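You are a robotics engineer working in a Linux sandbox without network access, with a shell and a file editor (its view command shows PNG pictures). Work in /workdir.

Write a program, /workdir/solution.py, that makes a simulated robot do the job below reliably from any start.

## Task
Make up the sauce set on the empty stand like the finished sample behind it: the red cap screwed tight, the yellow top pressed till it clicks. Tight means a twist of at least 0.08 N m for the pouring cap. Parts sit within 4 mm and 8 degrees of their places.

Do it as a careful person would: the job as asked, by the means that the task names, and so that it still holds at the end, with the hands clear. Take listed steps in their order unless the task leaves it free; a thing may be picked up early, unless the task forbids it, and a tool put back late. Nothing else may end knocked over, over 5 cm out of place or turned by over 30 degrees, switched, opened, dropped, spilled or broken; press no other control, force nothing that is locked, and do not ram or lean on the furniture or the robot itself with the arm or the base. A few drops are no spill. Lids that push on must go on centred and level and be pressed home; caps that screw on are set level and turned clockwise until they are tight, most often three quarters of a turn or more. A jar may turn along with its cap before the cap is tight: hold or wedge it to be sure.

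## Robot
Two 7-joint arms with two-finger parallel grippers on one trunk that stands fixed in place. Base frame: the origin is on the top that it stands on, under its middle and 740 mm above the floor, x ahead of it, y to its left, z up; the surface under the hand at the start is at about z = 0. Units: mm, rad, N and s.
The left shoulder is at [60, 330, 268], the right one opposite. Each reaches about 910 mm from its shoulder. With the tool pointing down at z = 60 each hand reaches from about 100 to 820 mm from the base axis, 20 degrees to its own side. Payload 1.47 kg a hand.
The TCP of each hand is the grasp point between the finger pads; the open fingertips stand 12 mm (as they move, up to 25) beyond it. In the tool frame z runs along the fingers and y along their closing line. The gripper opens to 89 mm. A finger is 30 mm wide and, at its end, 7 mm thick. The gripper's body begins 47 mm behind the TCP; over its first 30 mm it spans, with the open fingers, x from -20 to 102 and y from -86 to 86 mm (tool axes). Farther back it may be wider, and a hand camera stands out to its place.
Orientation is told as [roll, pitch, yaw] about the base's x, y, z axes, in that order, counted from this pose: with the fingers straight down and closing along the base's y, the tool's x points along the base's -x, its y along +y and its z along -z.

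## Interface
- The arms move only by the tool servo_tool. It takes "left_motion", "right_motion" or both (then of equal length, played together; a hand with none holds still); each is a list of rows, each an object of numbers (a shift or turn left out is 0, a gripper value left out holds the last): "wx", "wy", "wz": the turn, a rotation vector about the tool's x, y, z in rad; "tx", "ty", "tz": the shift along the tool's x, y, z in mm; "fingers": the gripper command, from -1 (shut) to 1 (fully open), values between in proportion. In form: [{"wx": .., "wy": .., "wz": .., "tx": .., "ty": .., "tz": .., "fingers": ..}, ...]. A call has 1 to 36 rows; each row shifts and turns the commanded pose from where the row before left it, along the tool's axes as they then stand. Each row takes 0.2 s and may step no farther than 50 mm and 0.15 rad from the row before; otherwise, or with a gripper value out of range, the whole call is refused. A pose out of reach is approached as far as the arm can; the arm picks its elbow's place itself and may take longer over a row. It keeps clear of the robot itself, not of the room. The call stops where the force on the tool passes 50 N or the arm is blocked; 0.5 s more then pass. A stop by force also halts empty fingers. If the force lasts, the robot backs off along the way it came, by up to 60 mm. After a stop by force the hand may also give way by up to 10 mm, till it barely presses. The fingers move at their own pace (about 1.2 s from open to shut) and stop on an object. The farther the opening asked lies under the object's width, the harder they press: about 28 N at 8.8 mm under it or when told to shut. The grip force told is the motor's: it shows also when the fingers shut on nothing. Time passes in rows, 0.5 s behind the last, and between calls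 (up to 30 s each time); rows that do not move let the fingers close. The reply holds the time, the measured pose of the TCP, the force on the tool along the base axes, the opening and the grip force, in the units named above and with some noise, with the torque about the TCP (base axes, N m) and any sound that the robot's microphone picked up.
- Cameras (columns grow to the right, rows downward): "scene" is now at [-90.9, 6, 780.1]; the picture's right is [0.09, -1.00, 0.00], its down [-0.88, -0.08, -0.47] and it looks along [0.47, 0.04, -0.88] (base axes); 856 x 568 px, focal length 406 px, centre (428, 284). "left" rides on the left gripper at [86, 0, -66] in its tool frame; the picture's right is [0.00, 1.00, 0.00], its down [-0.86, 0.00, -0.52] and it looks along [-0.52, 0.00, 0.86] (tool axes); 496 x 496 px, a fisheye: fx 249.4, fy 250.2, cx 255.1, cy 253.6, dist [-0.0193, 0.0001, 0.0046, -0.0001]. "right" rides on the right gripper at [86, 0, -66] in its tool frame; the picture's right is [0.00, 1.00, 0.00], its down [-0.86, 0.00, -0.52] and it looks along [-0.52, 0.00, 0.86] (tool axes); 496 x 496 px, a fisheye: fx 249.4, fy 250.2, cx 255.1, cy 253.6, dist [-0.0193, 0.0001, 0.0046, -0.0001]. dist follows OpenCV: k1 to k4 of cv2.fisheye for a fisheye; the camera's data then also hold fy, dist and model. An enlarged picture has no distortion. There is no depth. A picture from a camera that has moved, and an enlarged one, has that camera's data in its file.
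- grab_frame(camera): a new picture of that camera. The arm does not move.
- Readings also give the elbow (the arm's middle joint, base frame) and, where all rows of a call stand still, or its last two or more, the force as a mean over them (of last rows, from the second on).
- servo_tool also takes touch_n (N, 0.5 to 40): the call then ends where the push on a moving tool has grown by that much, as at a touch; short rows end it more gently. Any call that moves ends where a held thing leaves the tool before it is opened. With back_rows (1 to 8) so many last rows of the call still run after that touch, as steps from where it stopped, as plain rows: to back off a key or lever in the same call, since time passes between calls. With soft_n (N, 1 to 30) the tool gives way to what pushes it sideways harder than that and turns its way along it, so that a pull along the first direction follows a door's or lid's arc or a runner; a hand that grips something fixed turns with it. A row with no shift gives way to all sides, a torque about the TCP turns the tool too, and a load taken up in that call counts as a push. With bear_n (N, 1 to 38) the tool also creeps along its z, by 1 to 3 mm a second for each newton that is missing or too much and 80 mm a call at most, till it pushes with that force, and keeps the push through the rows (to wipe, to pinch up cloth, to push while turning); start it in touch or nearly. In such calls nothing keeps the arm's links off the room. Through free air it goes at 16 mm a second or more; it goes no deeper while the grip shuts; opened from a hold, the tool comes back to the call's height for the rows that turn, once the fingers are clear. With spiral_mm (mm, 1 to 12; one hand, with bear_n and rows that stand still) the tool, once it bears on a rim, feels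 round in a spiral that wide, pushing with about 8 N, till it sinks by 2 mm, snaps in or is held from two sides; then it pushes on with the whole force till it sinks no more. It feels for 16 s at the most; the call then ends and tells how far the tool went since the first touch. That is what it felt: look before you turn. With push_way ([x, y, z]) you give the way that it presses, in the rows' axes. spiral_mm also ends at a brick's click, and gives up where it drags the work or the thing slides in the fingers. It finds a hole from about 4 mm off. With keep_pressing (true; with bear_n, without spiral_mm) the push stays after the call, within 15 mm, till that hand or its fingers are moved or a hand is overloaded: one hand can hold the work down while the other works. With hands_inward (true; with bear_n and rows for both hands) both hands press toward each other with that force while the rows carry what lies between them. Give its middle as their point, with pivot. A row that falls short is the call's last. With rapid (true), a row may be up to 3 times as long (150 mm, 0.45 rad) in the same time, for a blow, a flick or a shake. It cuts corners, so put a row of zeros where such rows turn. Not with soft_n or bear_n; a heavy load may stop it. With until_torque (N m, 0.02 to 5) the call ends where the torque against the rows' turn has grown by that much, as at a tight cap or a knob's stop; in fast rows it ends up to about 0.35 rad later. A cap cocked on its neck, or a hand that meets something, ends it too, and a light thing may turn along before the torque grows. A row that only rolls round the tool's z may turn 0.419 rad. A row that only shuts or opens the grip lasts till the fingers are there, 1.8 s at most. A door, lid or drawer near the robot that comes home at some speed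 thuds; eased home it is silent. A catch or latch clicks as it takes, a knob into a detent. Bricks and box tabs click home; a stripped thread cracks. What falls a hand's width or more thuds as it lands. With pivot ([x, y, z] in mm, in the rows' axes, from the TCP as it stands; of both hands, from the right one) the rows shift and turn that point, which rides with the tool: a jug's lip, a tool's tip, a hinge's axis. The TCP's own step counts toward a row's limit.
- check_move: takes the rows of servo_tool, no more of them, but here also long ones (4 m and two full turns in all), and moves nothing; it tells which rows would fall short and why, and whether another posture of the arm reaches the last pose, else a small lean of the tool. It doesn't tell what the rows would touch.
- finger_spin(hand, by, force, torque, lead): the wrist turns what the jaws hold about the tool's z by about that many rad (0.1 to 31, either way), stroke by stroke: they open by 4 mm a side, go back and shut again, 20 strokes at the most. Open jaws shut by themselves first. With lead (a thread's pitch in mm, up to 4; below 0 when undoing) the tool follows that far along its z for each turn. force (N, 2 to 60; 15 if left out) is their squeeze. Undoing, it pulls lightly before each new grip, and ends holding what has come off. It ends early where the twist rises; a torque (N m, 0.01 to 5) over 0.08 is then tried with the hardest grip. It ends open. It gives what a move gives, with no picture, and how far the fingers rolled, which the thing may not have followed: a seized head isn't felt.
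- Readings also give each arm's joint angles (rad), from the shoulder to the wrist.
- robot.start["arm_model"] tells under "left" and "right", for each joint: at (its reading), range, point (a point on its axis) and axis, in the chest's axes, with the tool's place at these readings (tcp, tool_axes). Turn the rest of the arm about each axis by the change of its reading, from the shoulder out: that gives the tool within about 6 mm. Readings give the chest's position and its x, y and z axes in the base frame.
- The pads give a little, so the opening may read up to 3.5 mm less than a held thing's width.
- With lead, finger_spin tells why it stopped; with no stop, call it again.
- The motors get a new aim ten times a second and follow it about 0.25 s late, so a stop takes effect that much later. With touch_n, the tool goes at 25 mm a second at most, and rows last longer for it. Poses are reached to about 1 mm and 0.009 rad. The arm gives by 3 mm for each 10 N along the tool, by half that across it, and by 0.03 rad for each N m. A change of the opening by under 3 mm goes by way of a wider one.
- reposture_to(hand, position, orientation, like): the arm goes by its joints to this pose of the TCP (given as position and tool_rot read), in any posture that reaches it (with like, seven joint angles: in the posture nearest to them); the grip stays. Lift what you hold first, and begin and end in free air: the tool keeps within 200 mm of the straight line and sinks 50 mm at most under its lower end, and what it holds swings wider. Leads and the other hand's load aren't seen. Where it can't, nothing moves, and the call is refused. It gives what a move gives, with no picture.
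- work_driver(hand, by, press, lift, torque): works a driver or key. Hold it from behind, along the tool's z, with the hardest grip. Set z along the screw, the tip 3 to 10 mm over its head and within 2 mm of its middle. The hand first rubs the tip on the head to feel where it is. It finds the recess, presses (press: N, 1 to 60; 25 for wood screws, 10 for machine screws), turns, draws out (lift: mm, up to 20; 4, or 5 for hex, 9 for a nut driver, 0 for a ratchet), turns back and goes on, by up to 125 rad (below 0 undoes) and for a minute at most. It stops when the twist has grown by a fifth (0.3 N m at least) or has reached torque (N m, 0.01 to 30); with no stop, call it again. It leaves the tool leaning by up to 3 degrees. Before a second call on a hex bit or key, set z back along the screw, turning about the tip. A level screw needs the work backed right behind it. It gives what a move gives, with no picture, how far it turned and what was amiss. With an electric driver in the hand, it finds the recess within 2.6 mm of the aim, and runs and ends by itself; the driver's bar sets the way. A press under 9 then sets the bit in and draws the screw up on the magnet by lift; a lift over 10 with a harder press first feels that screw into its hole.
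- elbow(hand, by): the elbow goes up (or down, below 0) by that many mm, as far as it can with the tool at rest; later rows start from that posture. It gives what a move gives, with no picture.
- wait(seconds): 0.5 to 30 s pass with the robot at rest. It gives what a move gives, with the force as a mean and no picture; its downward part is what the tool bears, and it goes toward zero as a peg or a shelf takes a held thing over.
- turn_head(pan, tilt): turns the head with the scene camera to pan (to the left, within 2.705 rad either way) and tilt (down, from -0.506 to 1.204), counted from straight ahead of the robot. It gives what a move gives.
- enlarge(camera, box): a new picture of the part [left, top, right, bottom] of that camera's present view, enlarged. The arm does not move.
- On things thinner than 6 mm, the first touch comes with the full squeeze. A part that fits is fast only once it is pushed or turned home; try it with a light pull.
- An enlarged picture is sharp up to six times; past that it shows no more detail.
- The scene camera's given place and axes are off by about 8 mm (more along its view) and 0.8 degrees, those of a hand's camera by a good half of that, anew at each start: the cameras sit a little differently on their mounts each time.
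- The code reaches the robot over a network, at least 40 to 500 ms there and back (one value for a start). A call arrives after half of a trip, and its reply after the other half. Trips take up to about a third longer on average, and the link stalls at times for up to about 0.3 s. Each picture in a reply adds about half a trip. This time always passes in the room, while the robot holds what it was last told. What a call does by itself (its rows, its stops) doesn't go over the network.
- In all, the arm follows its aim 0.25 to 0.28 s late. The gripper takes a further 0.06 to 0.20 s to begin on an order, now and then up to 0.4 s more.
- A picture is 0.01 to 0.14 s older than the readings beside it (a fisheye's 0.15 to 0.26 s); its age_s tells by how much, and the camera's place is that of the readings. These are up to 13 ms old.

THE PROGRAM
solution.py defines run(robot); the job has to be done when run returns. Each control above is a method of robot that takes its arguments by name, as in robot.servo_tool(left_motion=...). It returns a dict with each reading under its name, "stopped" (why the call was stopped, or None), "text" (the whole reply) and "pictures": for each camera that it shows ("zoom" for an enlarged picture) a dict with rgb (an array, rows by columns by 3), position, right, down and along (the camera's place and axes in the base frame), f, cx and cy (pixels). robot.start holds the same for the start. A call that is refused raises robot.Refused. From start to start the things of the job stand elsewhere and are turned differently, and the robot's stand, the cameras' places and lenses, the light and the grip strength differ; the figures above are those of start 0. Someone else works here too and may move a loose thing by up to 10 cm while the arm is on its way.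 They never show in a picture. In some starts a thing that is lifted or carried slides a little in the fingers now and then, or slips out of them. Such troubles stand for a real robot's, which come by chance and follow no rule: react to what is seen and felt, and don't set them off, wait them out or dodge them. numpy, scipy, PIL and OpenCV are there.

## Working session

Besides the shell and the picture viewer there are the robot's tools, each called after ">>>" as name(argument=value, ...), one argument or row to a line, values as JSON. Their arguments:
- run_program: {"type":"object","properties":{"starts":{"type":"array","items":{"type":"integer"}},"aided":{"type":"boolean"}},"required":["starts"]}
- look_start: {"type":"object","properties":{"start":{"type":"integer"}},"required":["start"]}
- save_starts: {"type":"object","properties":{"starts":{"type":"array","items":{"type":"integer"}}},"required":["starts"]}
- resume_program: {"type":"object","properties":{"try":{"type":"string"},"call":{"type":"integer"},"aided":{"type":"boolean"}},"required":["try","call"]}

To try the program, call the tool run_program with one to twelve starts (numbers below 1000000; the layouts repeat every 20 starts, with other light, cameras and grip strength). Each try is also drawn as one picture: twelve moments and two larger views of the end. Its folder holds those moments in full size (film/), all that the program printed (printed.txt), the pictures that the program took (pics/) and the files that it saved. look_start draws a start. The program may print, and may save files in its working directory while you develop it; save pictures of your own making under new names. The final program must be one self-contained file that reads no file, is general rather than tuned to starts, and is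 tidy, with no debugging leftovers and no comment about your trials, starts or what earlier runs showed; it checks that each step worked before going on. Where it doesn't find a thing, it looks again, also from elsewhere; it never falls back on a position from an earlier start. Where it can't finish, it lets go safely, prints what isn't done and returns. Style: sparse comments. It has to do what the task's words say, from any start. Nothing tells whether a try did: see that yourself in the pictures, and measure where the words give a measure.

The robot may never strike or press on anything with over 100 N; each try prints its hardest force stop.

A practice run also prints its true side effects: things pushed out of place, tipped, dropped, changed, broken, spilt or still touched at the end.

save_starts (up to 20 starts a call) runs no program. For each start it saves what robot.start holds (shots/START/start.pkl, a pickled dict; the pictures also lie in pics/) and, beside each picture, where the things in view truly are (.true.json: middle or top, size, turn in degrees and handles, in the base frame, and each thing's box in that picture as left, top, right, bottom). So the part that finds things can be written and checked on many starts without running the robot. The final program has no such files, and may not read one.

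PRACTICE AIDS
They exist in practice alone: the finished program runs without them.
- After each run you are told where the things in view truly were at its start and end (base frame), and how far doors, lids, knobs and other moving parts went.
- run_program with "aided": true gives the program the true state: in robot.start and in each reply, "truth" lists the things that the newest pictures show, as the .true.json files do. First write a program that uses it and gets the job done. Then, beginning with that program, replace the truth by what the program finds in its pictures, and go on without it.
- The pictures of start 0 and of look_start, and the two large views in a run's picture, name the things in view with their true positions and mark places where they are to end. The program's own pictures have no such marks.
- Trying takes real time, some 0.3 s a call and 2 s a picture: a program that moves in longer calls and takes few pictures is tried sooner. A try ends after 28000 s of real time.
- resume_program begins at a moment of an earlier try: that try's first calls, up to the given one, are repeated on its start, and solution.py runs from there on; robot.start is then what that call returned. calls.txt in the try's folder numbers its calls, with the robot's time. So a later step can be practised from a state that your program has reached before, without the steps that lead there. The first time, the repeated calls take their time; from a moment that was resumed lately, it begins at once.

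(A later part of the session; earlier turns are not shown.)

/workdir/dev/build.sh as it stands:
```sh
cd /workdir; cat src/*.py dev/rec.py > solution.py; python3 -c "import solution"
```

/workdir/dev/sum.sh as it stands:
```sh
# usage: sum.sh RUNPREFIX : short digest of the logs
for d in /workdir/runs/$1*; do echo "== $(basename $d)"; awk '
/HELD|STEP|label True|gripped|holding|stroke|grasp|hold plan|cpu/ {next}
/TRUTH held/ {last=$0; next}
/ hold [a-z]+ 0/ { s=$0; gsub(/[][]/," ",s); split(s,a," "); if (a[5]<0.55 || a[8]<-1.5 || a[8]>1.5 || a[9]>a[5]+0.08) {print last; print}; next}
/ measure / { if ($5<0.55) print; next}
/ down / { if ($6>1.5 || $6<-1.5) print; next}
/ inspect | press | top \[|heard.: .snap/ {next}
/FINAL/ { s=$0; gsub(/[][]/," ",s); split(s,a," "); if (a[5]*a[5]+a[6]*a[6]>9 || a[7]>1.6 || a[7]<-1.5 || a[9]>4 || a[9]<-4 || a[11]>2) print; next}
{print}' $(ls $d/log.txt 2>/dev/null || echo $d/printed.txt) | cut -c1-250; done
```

```bash
cd /workdir && sed -n 1,300p src/e_job.py
```

```text
# ---------------------------------------------------------------- the job

NAMES = {'tin': 'spice tin', 'bottle': 'sauce bottle', 'pot': 'mustard pot', 'picks': 'toothpick pot',
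         'lid': 'mustard lid', 'cap': 'red cap', 'top': 'yellow top', 'sign': 'table sign', 'stand': 'stand'}
# Height of the fingertips above the part's foot, and its width there.
GRIPS = {'tin': (25, 36), 'bottle': (25, 48), 'pot': (25, 40), 'picks': (25, 28), 'lid': (14, 14), 'cap': (3, 34),
         'top': (2, 37), 'sign': (82, 6)}
# Heights above its home at which a part's foot meets the rim, and at which it comes to rest.
SEATS = {**dict.fromkeys(HOMES, (20, 0)), 'lid': (7, 0), 'cap': (13, 6), 'top': (9, 2)}
STEPS = 'tin', 'bottle', 'pot', 'picks', 'lid', 'cap', 'screw', 'top', 'click', 'sign'
NEEDS = {**UNDER, 'screw': 'cap', 'click': 'top'}
HEADINGS = np.arange(24) * rad(15)
SPARE, CARRY, PITCH = 18, 150, 3.0


def grasp_of(name, pose, heading, tilt):
    """The tool pose that holds a standing part."""
    height, width = GRIPS[name]
    pad = apply(pose, np.array([0, 0, height + 10 + 15 * abs(np.sin(tilt))]))
    return tool(pad, heading, tilt) @ frame((0, 0, 10 - tip_length(width)))


def gripping(arm, name):
    return -4.5 < arm.opening - GRIPS[name][1] < 3 and arm.reading('grip_force') > 8


def middle(name, pose):
    return apply(pose, np.array([0, 0, SHAPES[name].height / 2]))


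def misturn(name, pose, home):
    """How far a part is turned from its home, where that can be seen."""
    return wrap(yaw_of(pose) - yaw_of(home), np.pi) if name in ('tin', 'sign') else 0.0


class Job:
    def __init__(self, robot):
        self.rig = Rig(robot)
        self.arms = [Arm(self.rig, side) for side in ('left', 'right')]
        self.table = Table(self.arms)
        self.finished, self.given_up, self.tried = set(), set(), []
        self.head = self.held = self.source = None

    # -- looking

    def go_over(self, arm, pose, opening=89):
        """Bring one hand high over a pose, the other out of its way, and look around."""
        for other in self.arms:
            if other is not arm:
                other.park()
        arm.rise()
        arm.jump(arm.over(pose), opening)
        if arm.calibrated:
            self.table.review(arm.look())

    def head_view(self, points):
        return View(self.rig.call('enlarge', camera='scene', box=self.head.box(points))['pictures']['zoom'])

    def look_from_head(self):
        for arm in self.arms:
            arm.park()
        for pan, tilt in ((0, 1.1), (0.25, 0.95), (-0.25, 1.2)):
            self.rig.call('turn_head', pan=pan, tilt=tilt)
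            self.rig.call('wait', seconds=0.5)
            self.head = Camera(self.rig.call('grab_frame', camera='scene')['pictures']['scene'])
            self.table.review(self.head_view(grid([100, 660], [-300, 300], [0, 120])), ('stand', 'sample'), np.inf)
            if 'stand' in self.table.poses:
                return
        raise Trouble('the empty stand is not to be seen')

    def watch(self, arm, busy, place):
        """Bring a hand to where its camera sees the face of a sign that the other hand has at that place."""
        links, obstacles = busy.spine(busy.reading('joint angles')), [busy.hand()] + self.table.fixtures
        poses = [tool(apply(at_height(place, HIGH), 200 * np.array([np.sin(a), np.cos(a), 0])), yaw_of(place) - a + flip)
                 for a in grid([0, np.pi], span(0.5, 0.5)).sum(1) for flip in (0, np.pi)]
        for pose in sorted(poses, key=arm.strain):
            if (arm.strain(pose) < np.inf and clearance([(gripper(40), pose)], obstacles) > 30
                    and norm(arm.spine(arm.posture(pose))[:, None] - links, axis=2).min() > 150):
                return arm.jump(pose, 40)
        raise Trouble('there is no room to look at the table sign')

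    def front_view(self, arm, extra):
        """A close picture of the sign's place from the head, or from the idle hand if the head sees it edge on."""
        shape, stand, home = SHAPES['stand'], self.table.poses['stand'], self.table.home('sign')
        idle, others = self.arms[arm is self.arms[0]], self.table.bodies('stand') + [arm.hand()] + extra
        if abs(unit(self.head.eye - home[:3, 3]) @ home[:3, 1]) > 0.3:
            view = self.head_view(apply(stand, grid([-160, 160], [-75, 75], [0, 110])))
        else:
            if idle.parked:
                self.watch(idle, arm, home)
            view = idle.look(middle('sign', home), 120)
        seen = fit_standing(view, shape, stand, 30, others, 0.03)[0]
        seen, support = refine([view], shape, seen, (20, 20, 20, 0.02, 0.02, 0.02), others)
        log('front', support, (seen - stand)[:3, 3], np.degrees(turn_of(seen @ inv(stand))))
        if support < 0.4:
            raise Trouble('the stand is not to be seen from the front')
        view.mount(inv(view.given) @ stand @ inv(seen) @ inv(view.inward))
        return view

    def calibrate(self, arm):
        """Find how the hand's camera really sits, from several views of the stand."""
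        stand = self.table.poses['stand']
        bearing, close, wide = arm.bearing(stand), [], []
        for offset, turn in (((0, 0, HIGH), 0), ((10, 50, 175), 1.9), ((-20, -50, 175), 0.2), ((30, 0, 215), -1.9)):
            pose = tool(stand[:3, 3] + offset, bearing + turn)
            arm.move(pose, around=True) if close else self.go_over(arm, pose)
            wide.append(arm.look())
            close.append(arm.look(middle('stand', stand), 140))
        fix, stand, support = fit_mount(close, SHAPES['stand'], stand)
        if support < 0.55 or norm(fix[:3, 3]) > 25:
            self.table.forget('stand')
            raise Trouble(f'the {arm.side} camera could not be set by the stand')
        arm.fix, arm.calibrated, self.table.poses['stand'] = fix, True, stand
        for view in wide[::-1]:
            view.mount(fix)
            self.table.review(view)

    def search(self):
        """Look from more and more places until nothing is missing."""
        for x, y, heading in ((300, 330, 0.5), (210, 100, 0.3), (430, 180, -0.6), (230, 200, -2.0), (330, 440, 1.8)):
            for arm in self.arms:
                if self.table.missing():
                    self.go_over(arm, tool((x, y * arm.outward, HIGH), heading * arm.outward))

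    def get_ready(self, step):
        for arm in self.arms:
            if not arm.calibrated:
                if 'stand' not in self.table.poses:
                    self.look_from_head()
                self.calibrate(arm)
        missing = set(self.table.missing())
        if missing - self.given_up or missing & {'stand', 'holder' if step == 'sign' else step}:
            self.search()
            self.given_up = set(self.table.missing())
        for name in ('stand', step):
            if name in SHAPES and self.table.pose(name) is None:
                raise Trouble(f'the {NAMES[name]} is not to be seen')

    def measure(self, views, name, slack=(4, 4, 0, 0, 0, 0), extra=(), heights=None):
        """Fit a thing closely where it is believed to be, or at one of several heights there."""
        shape, pose, others = SHAPES[name], self.table.pose(name), self.table.bodies(name) + list(extra)
        if name not in self.table.riders:
            pose = snap(views[0], shape, pose, 8, others=others)
        starts = [at_height(pose, z) for z in heights] if heights else [pose]
        pose, support = max((refine(views, shape, start, slack, others) for start in starts), key=second)
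        log('measure', name, support, pose[:3, 3] - self.table.pose(name)[:3, 3], turn_of(pose @ inv(self.table.pose(name))))
        if support < 0.4:
            raise Trouble(f'the {NAMES[name]} is not where it was')
        return pose

    def measure_stand(self, view, extra=()):
        self.table.poses['stand'] = self.measure([view], 'stand', (2, 2, 0, 0, 0, 0.01), extra)

    def labelled(self, view, name, pose):
        """A part's pose, for the tin turned to where its label is."""
        faced = face_label(view, pose, self.table.bodies(name)) if name == 'tin' else None
        if name == 'tin': log('label', faced is not None, faced is not None and np.degrees(yaw_of(faced)))
        return pose if faced is None else faced

    def look_at(self, arm, name):
        """Take a close look at a part that is to be picked."""
        table, shape = self.table, SHAPES[name]
        view = arm.look(middle(name, table.pose(name)), max(45, 0.7 * shape.height))
        if table.carrier(name) == 'holder':
            holder = fit_standing(view, SHAPES['signpost'], table.poses['holder'], 8, table.bodies('holder', name))[0]
            table.poses['holder'] = holder
        pose = self.measure([view], name, (4, 4, 0, 0, 0, 0) if shape.round else (1, 1, 0, 0.01, 0.01, 0.03))
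        table.put(name, self.labelled(view, name, pose), table.carrier(name))
        return table.pose(name)

    # -- planning

    def cost(self, arm, pose, opening, obstacles):
        """How awkward and how cramped it is to come down to a pose; what was tried before costs more."""
        cost = arm.strain(pose) + 0.5 * arm.strain(arm.over(pose))
        if cost == np.inf:
            return cost
        hand = [(gripper(opening), pose)]
        gap = min(clearance(hand, obstacles), clearance([(gripper(opening), raised(pose, 50))], self.table.fixtures))
        if gap < 2 or points_of(hand)[:, 2].min() < 0:
            return np.inf
        return cost + 30 / gap + sum(1 + 3 * (norm(turn_of(inv(tried) @ pose)) < 0.3)
                                     for other, tried in self.tried if other is arm and apart(pose, tried) < 40)

    def best_drop(self, arm, name, hold):
        """The cheapest tool pose that has a part at its home, as (cost, pose)."""
        home = raised(self.table.home(name), SEATS[name][1])
        drops = [home @ upright((0, 0, 0), turn) @ inv(hold)
                 for turn in ((0, np.pi) if name in ('tin', 'sign') else HEADINGS)]
        obstacles = self.table.bodies(name, 'stand', UNDER.get(name))
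        return min(((self.cost(arm, drop, GRIPS[name][1] + 12, obstacles), drop) for drop in drops), key=first)

    def best_grasp(self, name):
        pose, obstacles = self.table.pose(name), self.table.bodies(name)
        headings = HEADINGS if SHAPES[name].round else yaw_of(pose) + np.array([0, np.pi])
        best = np.inf, None, None
        for tilt in sorted(span(0.75 if SHAPES[name].round else 1.1, 0.24), key=abs):
            for arm in self.arms:
                grasps = [grasp_of(name, pose, heading, tilt) for heading in headings if 6 * abs(tilt) < best[0]]
                costs = [self.cost(arm, grasp, GRIPS[name][1] + SPARE, obstacles) + 6 * abs(tilt) for grasp in grasps]
                for cost, grasp in sorted(zip(costs, grasps), key=first)[:8 if name == 'tin' else 2]:
                    if cost < best[0]:
                        best = min(best, (cost + self.best_drop(arm, name, inv(grasp) @ pose)[0], arm, grasp), key=first)
        log('grasp', name, best[0], best[1] and (best[1].side, np.degrees(heading_of(best[2])), lean_of(best[2] @ DOWN)))
        if best[0] == np.inf:
            raise Trouble(f'there is no room to grip the {NAMES[name]}')
        return best[1:]

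    # -- picking and placing

    def pick(self, name):
        table, (height, width) = self.table, GRIPS[name]
        arm, grasp = self.best_grasp(name)
        planned = table.pose(name)
        hold = inv(grasp) @ planned

        def aim(pose):
            """The planned grasp, moved along with the part."""
            if pose is None or 'stand' not in table.poses:
                raise Trouble(f'the {NAMES[name]} or the stand is gone from its place')
            turn = 0 if SHAPES[name].round else wrap(yaw_of(pose) - yaw_of(planned), np.pi)
            pad = np.array([0, 0, height + 10])
            moved = upright(apply(pose, pad), turn) @ frame(-apply(planned, pad)) @ grasp
            if apart(pose, planned) > 25 or self.cost(arm, moved, width + SPARE, table.bodies(name)) == np.inf:
                raise Trouble(f'the {NAMES[name]} or a thing beside it has moved')
            return moved

        self.tried.append((arm, grasp))
        self.go_over(arm, grasp, width + SPARE)
        target, above = aim(table.pose(name)), SHAPES[name].height - height + 22
        drop = self.best_drop(arm, name, hold)[1]
        hover = raised(target, max(above, 150 - target[2, 3]))
        if not arm.can_follow([hover, target, hover, *arm.waypoints(arm.over(drop)), drop]):
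            raise Trouble(f'the {arm.side} arm cannot take the {NAMES[name]} that way')
        arm.move(hover)
        table.review(arm.look())
        aim(table.pose(name))
        target = aim(self.look_at(arm, name))
        if self.best_drop(arm, name, inv(target) @ table.pose(name))[0] == np.inf:
            raise Trouble(f'the {NAMES[name]} could not be set down from that grip')
        for lift in (above, 0):
            if arm.feel(raised(target, lift), 3):
                raise Trouble(f'the hand touched something on its way to the {NAMES[name]}')
            target = aim(self.look_at(arm, name))
            arm.settle(raised(target, lift), within=0.8)
        arm.fingers(width - 12)
        log('gripped', name, arm.opening, arm.reading('grip_force'))
        if not gripping(arm, name):
            raise Trouble(f'the {NAMES[name]} is not between the fingers')
        self.source = self.look_at(arm, name), table.carrier(name)
        self.held, table.in_hand = (arm, name, inv(arm.pose) @ table.pose(name)), name
        table.forget(name)
        arm.move(raised(arm.pose, 25), step=12)

    def check_grip(self):
        arm, name, _ = self.held
        if not gripping(arm, name):
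            raise Trouble(f'the {NAMES[name]} has slipped out of the fingers')

    def check_hold(self, view):
        """Measure how the part lies in the fingers: it may have slid down or swung."""
        arm, name, hold = self.held
        shape, others, was = SHAPES[name], self.table.bodies(), arm.pose @ hold
        axes = upright(arm.pose[:3, 3], yaw_of(arm.pose))
        slides = np.arange(-3, shape.height - GRIPS[name][0], 3)
        pose, support = max((refine([view], shape, raised(was, -slide), (0, 0.5, 2, 0, 0, 0), others, axes, (2, 0.8))
                             for slide in slides), key=second)
        starts = [axes @ frame(turn=(0, swing, 0)) @ inv(axes) @ pose for swing in span(0.24 * (support < 0.55), 0.12)]
        swung, better = max((refine([view], shape, start, (2, 0.5, 2, 0.01, 0.1, 0), others, axes)
                             for start in starts), key=second)
        log('hold', name, support, (pose - was)[:3, 3], better, (swung - was)[:3, 3], np.degrees(turn_of(swung @ inv(was))))
        if better > support + 0.08:
            pose, support = swung, better
        if support < 0.4:
            raise Trouble(f'the {NAMES[name]} lies oddly in the fingers')
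        self.held = arm, name, inv(arm.pose) @ self.labelled(view, name, pose)
        return pose

    def check_sign(self, view):
        """The hand sees the sign only edge on, so it takes a second view to tell how it lies in the fingers."""
        arm, name, hold = self.held
        shape, others, was = SHAPES[name], self.table.bodies() + [arm.hand()], arm.pose @ hold
        front, face = self.front_view(arm, [(shape, was)]), was @ frame((0, 0, 20), (np.pi / 2, 0, 0))
        start = snap(front, shape, was, 24, span(0.15, 0.05), others, face)

        def fit(guess):
            """The dark slot must not be taken for the sign's foot."""
            pose, support = refine([view, front], shape, guess, (4, 4, 1, 0.005, 0.01, 0.05), others, face, (2, 0.8))
            rows = apply(pose, grid(span(18, 3), [3 * np.sign(apply(inv(pose), front.eye)[1])], [2, 5, 20]))
            light = np.median(front.sample(front.lab, front.project(rows))[:, 0].reshape(-1, 3), 0)
            return pose, support * min(1, light.min() / light[2] + 0.3)

        pose, support = max(map(fit, [was] + [raised(start, z) for z in span(12, 3)]), key=second)
        log('sign', support, (start - was)[:3, 3], (pose - was)[:3, 3], np.degrees(turn_of(pose @ inv(was))))
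        if support < 0.4:
            raise Trouble('the table sign lies oddly in the fingers')
        self.held = arm, name, inv(arm.pose) @ pose
```

```bash
cd /workdir && sed -n 300,600p src/e_job.py; cat dev/rec.py; cat dev/ed.py
```

```text
    def carry(self, target):
        arm, name, hold = self.held
        lift = CARRY - (arm.pose @ hold)[2, 3]
        if lift > 0:
            arm.move(arm.over(arm.pose, arm.pose[2, 3] + lift))
        arm.move(raised(target, CARRY - (target @ hold)[2, 3]), around=True)

    def lower(self, goal, depth, look=lambda: None):
        """Bring the held part `depth` down into the place that `goal` gives, in hops; tells whether it went in."""
        arm, name, _ = self.held

        def seat(lift):
            return raised(goal(), lift) @ inv(self.held[2])

        arm.feel(seat(depth + 12), 3)
        for hop in range(12):
            self.check_grip()
            look()
            nudge = frame(0.6 * max(0, hop - 1) ** 0.5 * np.array([np.cos(2.4 * hop), np.sin(2.4 * hop), 0]))
            if arm.pose[2, 3] < seat(depth + 3)[2, 3]:
                arm.move(at_height(arm.pose, seat(depth + 4)[2, 3]))
            arm.settle(nudge @ seat(depth + 3), self.held[2][:3, 3])
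            touched = arm.feel(nudge @ seat(-6), 3, step=1.2)
            short = (arm.pose @ self.held[2] - goal())[2, 3]
            log('down', name, touched, short, arm.reading('contact_force'), (arm.pose @ self.held[2] - goal())[:2, 3])
            if touched and -5 < short < 0.32 * depth:
                return True
            arm.move(raised(arm.pose, depth + 12 - short), step=12)
        return False

    def place(self):
        table, (arm, name, hold) = self.table, self.held
        (rim, rest), size = SEATS[name], max(50, 0.8 * SHAPES[name].height)
        cost, drop = self.best_drop(arm, name, hold)
        if cost == np.inf:
            raise Trouble(f'there is no room to set the {NAMES[name]} down')
        self.carry(drop)
        self.check_grip()
        wide = arm.look()
        wide.blockers.append((SHAPES[name], self.check_hold(arm.look(middle(name, arm.pose @ hold), size))))
        table.review(wide, ('stand',))
        if 'stand' not in table.poses or apart(table.home(name), drop @ hold) > 15:
            raise Trouble('the stand has moved')
        turn = yaw_of(drop @ hold) - yaw_of(table.home(name))
        turn = turn - wrap(turn, np.pi) if name in ('tin', 'sign') else turn

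        def goal():
            return raised(table.home(name), rest) @ upright((0, 0, 0), turn)

        def look():
            view = arm.look(middle(name, raised(table.home(name), rim + 4)), max(70, size))
            part = [(SHAPES[name], arm.pose @ self.held[2] if name == 'sign' else self.check_hold(view))]
            self.measure_stand(view, part)
            if name in UNDER:
                table.put(UNDER[name], self.measure([view], UNDER[name], (1, 1, 0, 0, 0, 0), part), 'stand')
            if name == 'sign':
                self.check_sign(view)

        if not self.lower(goal, rim - rest, look):
            raise Trouble(f'the {NAMES[name]} does not go in')
        table.put(name, goal(), 'stand')
        self.let_go()
        self.inspect(arm, name)

    def let_go(self):
        arm, name, _ = self.held
        arm.fingers(GRIPS[name][1] + 12)
        self.held = self.table.in_hand = None
        arm.move(raised(arm.pose, SHAPES[name].height - GRIPS[name][0] + 25), step=20)

    def inspect(self, arm, name):
        """See that a part sits in its place; if it doesn't, it counts as loose again."""
        table = self.table
        views = [arm.look(middle(name, table.pose(name)), 80)]
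        self.measure_stand(views[0])
        if name == 'sign':
            views.append(self.front_view(arm, []))
        believed, slack = table.pose(name), (2, 2, 1, 0, 0, 0) if SHAPES[name].round else (1, 1, 1, 0.03, 0.03, 0.03)
        try:
            pose = self.labelled(views[0], name, self.measure(views, name, slack, [arm.hand()]))
        except Trouble:
            table.forget(name)
            raise
        home = table.home(name)
        log('inspect', name, pose[:3, 3] - home[:3, 3], np.degrees(misturn(name, pose, home)), np.degrees(lean_of(pose)))
        if (apart(pose, home) > 3 or abs(pose[2, 3] - believed[2, 3]) > 3 or lean_of(pose) > rad(7)
                or abs(misturn(name, pose, home)) > rad(5)):
            table.put(name, pose)
            raise Trouble(f'the {NAMES[name]} does not sit right')
        table.put(name, at_height(pose, believed[2, 3]), 'stand')

    # -- the cap and the top

    def best_hold(self):
        """The hand that holds the bottle and its pose, the other hand and its poses through one stroke."""
        foot, width = self.table.pose('bottle')[:3, 3], GRIPS['bottle'][1]
        turns, obstacles = np.arange(48) * rad(7.5), self.table.bodies('bottle', 'cap')
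        twists = [fingertips_at(foot + [0, 0, 82], turn, 0, 34) for turn in turns]
        holds = [fingertips_at(foot + [0, 0, 41], turn, -1.03, width) @ frame((0, 0, 3)) for turn in turns]
        gaps = np.array([min(clearance([(gripper(44), raised(twist, z))], [(gripper(width), holds[0])])
                             for z in (0, 30, 70)) for twist in twists])
        best = np.inf, None
        for holder, turner in (self.arms, self.arms[::-1]):
            costs = np.array([self.cost(turner, twist, 44, obstacles) for twist in twists])
            if costs.min() == np.inf:
                continue
            links = turner.spine(turner.posture(twists[costs.argmin()]))
            for i in range(0, 48, 2):
                cost, room = self.cost(holder, holds[i], width + SPARE, obstacles), np.roll(gaps, i)
                if cost >= best[0]:
                    continue
                between = norm(holder.spine(holder.posture(holds[i]))[:, None] - links, axis=2).min()
                for start, length in grid(np.arange(48), np.arange(5, 16)) if between > 135 else ():
                    stroke = (start - np.arange(length + 1)) % 48
                    if room[stroke].min() > 4:
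                        total = cost + costs[stroke].max() + 25 / room[stroke].min() + 50 / length + 600 / between
                        best = min(best, (total, (holder, holds[i], turner, [twists[k] for k in stroke])), key=first)
        if best[1] is None:
            raise Trouble('there is no room to hold the bottle')
        log('hold plan', best[0], best[1][0].side, np.degrees(heading_of(best[1][1])), lean_of(best[1][1] @ DOWN), np.degrees([heading_of(best[1][3][0]), heading_of(best[1][3][-1])]))
        return best[1]

    def screw(self):
        table, width = self.table, GRIPS['bottle'][1]
        holder, hold, turner, stroke = self.best_hold()
        planned = table.pose('bottle')

        def follow(name):
            shift = (table.pose(name) - planned)[:3, 3] * [1, 1, 0] if 'stand' in table.poses else np.inf
            if norm(shift) > 10:
                raise Trouble('the stand has moved')
            return frame(shift)

        def look_at_cap():
            view = turner.look(middle('cap', table.pose('cap')), 45)
            heights = [HOMES['cap'][2, 3] + z for z in (0, 3, 6)]
            table.put('cap', self.measure([view], 'cap', (2, 2, 2, 0, 0, 0), [holder.hand()], heights), 'stand')
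            return table.pose('cap')[2, 3] - HOMES['cap'][2, 3]

        self.tried += [(holder, hold), (turner, stroke[0])]
        self.go_over(holder, hold, width + SPARE)
        if not holder.can_follow([follow('bottle') @ hold]):
            raise Trouble(f'the {holder.side} arm cannot reach the bottle that way')
        holder.move(raised(follow('bottle') @ hold, 95))
        view = holder.look(middle('bottle', planned), 90)
        self.measure_stand(view)
        table.put('bottle', self.measure([view], 'bottle'), 'stand')
        holder.settle(raised(follow('bottle') @ hold, 80), within=0.8)
        if holder.feel(follow('bottle') @ hold, 3):
            raise Trouble('the hand touched something on its way to the bottle')
        holder.settle(follow('bottle') @ hold)
        holder.fingers(width - 12)
        log('holding', holder.opening, holder.reading('contact_force'))
        if not gripping(holder, 'bottle'):
            raise Trouble('the bottle is not between the fingers')
        turner.jump(at_height(stroke[len(stroke) // 2], HIGH + 30), 44)
        turner.move(raised(follow('bottle') @ stroke[0], 45))
        look_at_cap()
        start = follow('cap') @ stroke[0]
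        turner.settle(raised(start, 25))
        if turner.feel(start, 3):
            raise Trouble('the hand touched something on its way to the cap')
        tight = self.twist(turner, start, (len(stroke) - 1) * rad(7.5))
        turner.move(raised(turner.pose, 45), step=20)
        gap = look_at_cap()
        log('cap', tight, gap)
        self.withdraw()
        if not tight or gap > 2:
            raise Trouble('the red cap is not tight')

    def twist(self, arm, start, angle):
        """Turn the cap clockwise, stroke by stroke, until it has resisted twice; tells whether it did."""
        stiff = 0
        for _ in range(int(7 * np.pi / angle)):
            step = min(0.025, angle / 20) if stiff else angle / np.ceil(angle / 0.1)
            rows = [{'wz': step, 'tz': PITCH * step / (2 * np.pi)}] * (20 if stiff else round(angle / step))
            arm.settle(start, within=0.6)
            arm.fingers(GRIPS['cap'][1] - 8)
            stopped = arm.servo(rows, until_torque=0.22)['stopped']
            stiff = stiff + 1 if stopped or abs(arm.reading('torque')[2]) > 0.12 else 0
            log('stroke', arm.opening, arm.reading('grip_force'), arm.reading('torque'), arm.reading('contact_force'), np.degrees(heading_of(arm.pose)), bool(stopped))
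            arm.fingers(44)
            if stiff == 2:
                return True
            arm.servo([{'wz': -wrap(heading_of(start) - heading_of(arm.pose)) / 6}] * 6)
        return False

    def click(self):
        table = self.table
        top = table.pose('top')
        crown, obstacles = top[:3, 3] + [0, 0, SHAPES['top'].height], table.bodies('top', 'tin')
        cost, arm, press = min(((self.cost(arm, pose, 0, obstacles), arm, pose) for arm in self.arms for pose in
                                (fingertips_at(crown, heading, 0, 0) for heading in HEADINGS)), key=first)
        if cost == np.inf:
            raise Trouble('there is no room to press the yellow top')
        self.tried.append((arm, press))
        self.go_over(arm, press, 40)
        if 'stand' not in table.poses or apart(top, table.pose('top')) > 10:
            raise Trouble('the stand has moved')
        arm.move(raised(press, 50))
        view = arm.look(crown, 70)
        self.measure_stand(view)
        press = frame((self.measure([view], 'top', (2, 2, 2, 0, 0, 0)) - top)[:3, 3] * [1, 1, 0]) @ press
        arm.fingers(0)
        arm.settle(raised(press, 6))
        for force, depth in ((2, 5), (14, 9), (14, 14)):
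            if depth < 14 or 'snap' not in self.rig.sounds:
                arm.feel(raised(press, -depth), force, step=1)
                log('press', arm.pose[:3, 3] - press[:3, 3], arm.reading('contact_force'), self.rig.sounds)
        arm.move(raised(press, 50), step=15)
        arm.fingers(40)
        view = arm.look(crown, 70)
        self.measure_stand(view)
        table.put('top', self.measure([view], 'top', (2, 2, 2, 0, 0, 0)), 'stand')
        log('top', (table.pose('top') - table.home('top'))[:3, 3])
        if 'snap' not in self.rig.sounds:
            raise Trouble('the yellow top has not clicked')

    # -- the whole

    def done(self, step):
        return step in self.finished or step in self.table.load('stand')

    def do(self, step):
        self.get_ready(step)
        if step in HOMES:
            self.pick(step)
            self.place()
        else:
            getattr(self, step)()
            self.finished.add(step)
        self.tried = []

    def withdraw(self):
        """Open the hands and park them, the upper one first."""
        for arm in sorted(self.arms, key=lambda arm: -arm.pose[2, 3]):
            if arm.reading('grip_force') > 5:
                arm.fingers(arm.opening + 14)
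            arm.park()

    def put_back(self):
        """Set the held part down where it came from, or failing that where the hand is."""
        (arm, name, hold), (source, carrier) = self.held, self.source
        try:
            self.carry(source @ inv(hold))
            if self.lower(lambda: source, 20):
                self.table.put(name, source, carrier)
        finally:
            if self.table.pose(name) is None:
                arm.feel(raised(arm.pose, -4 - (arm.pose @ hold)[2, 3]), 3, step=4)
            self.let_go()

    def recover(self):
        """After trouble: put back what is held, look what has changed and get out of the way."""
        if self.held and gripping(*self.held[:2]):
            self.put_back()
        self.held = self.table.in_hand = None
        busy = [arm for arm in self.arms if not arm.parked]
        if len(busy) == 1 and busy[0].calibrated:
            if busy[0].reading('grip_force') > 5:
                busy[0].fingers(busy[0].opening + 14)
            busy[0].rise()
            self.table.review(busy[0].look())
        self.withdraw()

    def attempt(self, action, *arguments):
        """Carry out an action; tells whether the robot is free to go on."""
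        for _ in range(4):
            try:
                action(*arguments)
                return True
            except Trouble as trouble:
                print(f'Trouble: {trouble}.')
                action, arguments = self.recover, ()
        return False

    def work(self):
        for step in 2 * STEPS:
            for _ in range(5):
                if not self.done(step) and (step not in NEEDS or self.done(NEEDS[step])):
                    log('STEP', step, self.rig.now['time'])
                    if not self.attempt(self.do, step):
                        return
        self.attempt(self.withdraw)


def run(robot):
    job = Job(robot)
    job.work()
    left = [step for step in STEPS if not job.done(step)]
    print('Not done: ' + ', '.join(left) if left else 'The sauce set is made up.')


import pickle, time as _time
np.set_printoptions(precision=2, suppress=True, linewidth=250, legacy='1.25')
REC = [None]
def log(*a):
    r = REC[0]
    with open('log.txt', 'a') as f: _print('%6.1f #%d' % (r.now['time'], r.n) if r else '', *[round(float(x), 2) if isinstance(x, (float, np.floating)) else x for x in a], file=f)
import builtins
_print = builtins.print
def print(*a):
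    log('>>>', *a); _print(*[str(x)[:110] for x in a])
class Rec:
    """dev only: logs pictures and truth"""
    def __init__(s,robot):
        s.r=robot; s.start=robot.start; s.Refused=robot.Refused; s.shots=[]; s.T={}; s.tag=''; s.now=robot.start; s.n=0; s.job=None; s.upd(robot.start); REC[0]=s
    def upd(s,r):
        if 'left_position' in r: s.now=r
        for t in r.get('truth',[]):
            o=s.T.get(t['name'])
            if o and not(s.job and s.job.held and t['name']==TN[s.job.held[1]]) and (norm(np.subtract(o['centre'],t['centre']))>2.5 or abs(o['tilt']-t['tilt'])>2):
                log('   TRUTH',t['name'],o['centre'],'->',t['centre'],'yaw',t['yaw'],'tilt',t['tilt'])
            s.T[t['name']]=t
        if s.job and s.job.held:
            arm,name,hold=s.job.held
            if not r.get('pictures'): log('   HELD',name,arm.pose[:3,3].round(),arm.opening,arm.reading('grip_force'),arm.reading('contact_force'))
            for t in r.get('truth',[]) if r.get('pictures') else []:
                if t['name']==TN[name]:
                    p=arm.pose@hold; log('   TRUTH held',name,'err',np.array(t['centre'])-middle(name,p),'tilt',t['tilt'],'vs',np.degrees(lean_of(p)),'yaw',t['yaw'],'vs',np.degrees(yaw_of(p)))
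    def __getattr__(s,name):
        def f(**kw):
            r=getattr(s.r,name)(**kw); s.n+=1; s.upd(r)
            odd={k:v for k,v in r.items() if k=='heard' or 'reach' in k or 'short' in k or (k=='stopped' and v and 'as was asked' not in v)}
            if odd and 'every row is in reach' not in odd and 'torque grew' not in str(odd): log('   REPLY',name,str(odd)[:420])
            if name in('grab_frame','enlarge'):
                pic=r['pictures']['zoom' if name=='enlarge' else kw['camera']]; j=s.job
                s.shots.append(dict(pic,rgb=cv2.imencode('.jpg',pic['rgb'],[cv2.IMWRITE_JPEG_QUALITY,96,cv2.IMWRITE_JPEG_SAMPLING_FACTOR,cv2.IMWRITE_JPEG_SAMPLING_FACTOR_444])[1],hand=kw['camera'],n=s.n,tag=s.tag,box=kw.get('box'),truth=dict(s.T),now={k:v for k,v in s.now.items() if k not in('pictures','text','truth','arm_model')},
                    fix={a.side:a.fix for a in j.arms},poses={n:j.table.pose(n) for n in SHAPES if j.table.pose(n) is not None},held=j.held and j.held[1:]))
            return r
        return f
    def save(s): pickle.dump(s.shots,open('shots.pkl','wb'))
TN={'bottle':'sauce bottle','cap':'pouring cap','tin':'spice tin','top':'shaker top','pot':'mustard pot','lid':'mustard pot lid','picks':'toothpick pot','sign':'table number sign','holder':'sign holder','stand':'sauce stand'}
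_init=Job.__init__
def _new(self,robot): _init(self,robot); robot.job=self
Job.__init__=_new
_run=run
def run(robot):
    robot=Rec(robot)
    try: _run(robot)
    finally:
        robot.save(); log('cpu',_time.process_time())
        if robot.T:
            st=robot.T['sauce stand']; st=upright((*st['centre'][:2],0),rad(st['yaw']))
            for n,h in HOMES.items():
                t=robot.T.get(TN[n])
                if t: log('FINAL',n,np.array(t['centre'])-middle(n,st@h),'turn',np.degrees(misturn(n,upright((0,0,0),rad(t['yaw'])),st@h)),'tilt',t['tilt'])
def sub(path, old, new, count=1):
    path='/workdir/src/'+path; s=open(path).read()
    assert s.count(old)>=1, (path, old)
    open(path,'w').write(s.replace(old,new,count))
def between(path, a, b, new):
    path='/workdir/src/'+path; s=open(path).read(); i=s.index(a); j=s.index(b,i)
    open(path,'w').write(s[:i]+new+s[j:])
```

```bash
cd /workdir && sh dev/build.sh && tail -3 solution.py && ls runs | tail -20 && df -h /workdir | tail -1 && sh dev/sum.sh 023
```

```text
            for n,h in HOMES.items():
                t=robot.T.get(TN[n])
                if t: log('FINAL',n,np.array(t['centre'])-middle(n,st@h),'turn',np.degrees(misturn(n,upright((0,0,0),rad(t['yaw'])),st@h)),'tilt',t['tilt'])
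020_start7
020_start8
020_start9
021_start8
022_start12
022_start14
022_start15
022_start16
022_start17
022_start24
022_start28
022_start3
022_start4
022_start5
022_start7
022_start8
023_start25
023_start45
023_start5
023_start65
/dev/vda        252G  2.6G   79G   4% /
== 023_start25
 103.7 #59 front 0.85 [-1.36  1.48 -0.52] [0.51 0.3  0.07]
 103.7 #59 sign 0.82 [-1.97  0.33  0.01] [ 0.   -0.42 -0.33] [-0.03 -0.5   0.14]
 107.9 #61 down sign True 16.77 [0.8 0.1 0.1] [-0.23  0.69]
 109.7 #64 front 0.85 [-1.56  1.13 -0.58] [0.55 0.31 0.17]
 109.7 #64 sign 0.8 [-0.  0.  2.] [ 1.09 -0.01  1.5 ] [-0.16 -0.27 -0.16]
 118.5 #71 down sign True 20.57 [-0.1 -0.2 -0.7] [ 0.04 -0.34]
 119.5 #74 front 0.84 [-1.54  1.17 -0.53] [0.51 0.32 0.17]
 119.5 #74 sign 0.81 [-0.  0.  0.] [-0.55 -0.3   0.01] [ 0.    0.25 -0.05]
 132.0 #82 front 0.84 [-1.4   1.05 -0.37] [0.14 0.24 0.14]
 138.1 #85 split jump left [ 295.  -104.6  250.5] [296.01 627.66 290.  ]
 145.4 #88 >>> The sauce set is made up.
 145.4 #88 FINAL tin [-120.21  354.95   -9.4 ] turn -27.0 tilt 0
 145.4 #88 FINAL bottle [-321.37 -139.41   -9.6 ] turn 0.0 tilt 0
 145.4 #88 FINAL pot [  80.   -235.06  -10.  ] turn 0.0 tilt 0
 145.4 #88 FINAL picks [190.27  99.55  -9.  ] turn 0.0 tilt 0
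 145.4 #88 FINAL lid [ 33.   133.94 -48.5 ] turn 0.0 tilt 0
 145.4 #88 FINAL cap [-303.37   93.59  -84.  ] turn 0.0 tilt 0
== 023_start45
 107.3 #59 front 0.85 [ 0.26  0.03 -0.24] [-0.03  0.09 -0.11]
 107.3 #59 sign 0.82 [0. 0. 0.] [ 0.9  -0.33 -0.48] [-0.21 -0.89  0.21]
 121.1 #68 front 0.82 [ 0.88  0.15 -0.33] [-0.07  0.1   0.05]
 133.5 #73 >>> The sauce set is made up.
 133.5 #73 FINAL tin [-120.21  354.95   -9.4 ] turn -27.0 tilt 0
 133.5 #73 FINAL bottle [-321.37 -139.41   -9.6 ] turn 0.0 tilt 0
 133.5 #73 FINAL pot [  80.   -235.06  -10.  ] turn 0.0 tilt 0
 133.5 #73 FINAL picks [190.27  99.55  -9.  ] turn 0.0 tilt 0
 133.5 #73 FINAL lid [ 33.   133.94 -48.5 ] turn 0.0 tilt 0
 133.5 #73 FINAL cap [-303.37   93.59  -84.  ] turn 0.0 tilt 0
== 023_start5
 108.1 #58 front 0.85 [-0.87  0.61 -0.69] [0.53 0.27 0.19]
 108.1 #58 sign 0.82 [0. 0. 2.] [-0.04  0.92 -0.43] [ 0.13 -0.69 -0.73]
 119.0 #64 front 0.82 [-0.78  1.12 -0.8 ] [0.41 0.29 0.33]
 133.4 #69 >>> The sauce set is made up.
 133.4 #69 FINAL tin [-120.21  354.95   -9.4 ] turn -27.0 tilt 0
 133.4 #69 FINAL bottle [-321.37 -139.41   -9.6 ] turn 0.0 tilt 0
 133.4 #69 FINAL pot [  80.   -235.06  -10.  ] turn 0.0 tilt 0
 133.4 #69 FINAL picks [190.27  99.55  -9.  ] turn 0.0 tilt 0
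 133.4 #69 FINAL lid [ 33.   133.94 -48.5 ] turn 0.0 tilt 0
 133.4 #69 FINAL cap [-303.37   93.59  -84.  ] turn 0.0 tilt 0
== 023_start65
 120.4 #59 front 0.8 [ 0.06  1.02 -0.37] [0.46 0.19 0.02]
 120.4 #59 sign 0.8 [-1.98  0.32 -2.  ] [-0.99  0.08 -2.99] [-0.12 -0.57  0.06]
 131.3 #66 down sign True 20.11 [0.1 0.9 1. ] [-0.54 -1.13]
 132.5 #69 front 0.81 [-0.1   1.37 -0.39] [0.39 0.16 0.01]
 132.5 #69 sign 0.81 [-0.  0.  0.] [ 0.29 -0.6   0.03] [-0.1  -0.06  0.02]
 150.3 #80 front 0.8 [ 0.18  1.47 -0.71] [0.6  0.16 0.12]
 165.7 #85 >>> The sauce set is made up.
 165.7 #85 FINAL tin [-120.21  354.95   -9.4 ] turn -27.0 tilt 0
 165.7 #85 FINAL bottle [-321.37 -139.41   -9.6 ] turn 0.0 tilt 0
 165.7 #85 FINAL pot [  80.   -235.06  -10.  ] turn 0.0 tilt 0
 165.7 #85 FINAL picks [190.27  99.55  -9.  ] turn 0.0 tilt 0
 165.7 #85 FINAL lid [ 33.   133.94 -48.5 ] turn 0.0 tilt 0
 165.7 #85 FINAL cap [-303.37   93.59  -84.  ] turn 0.0 tilt 0
```

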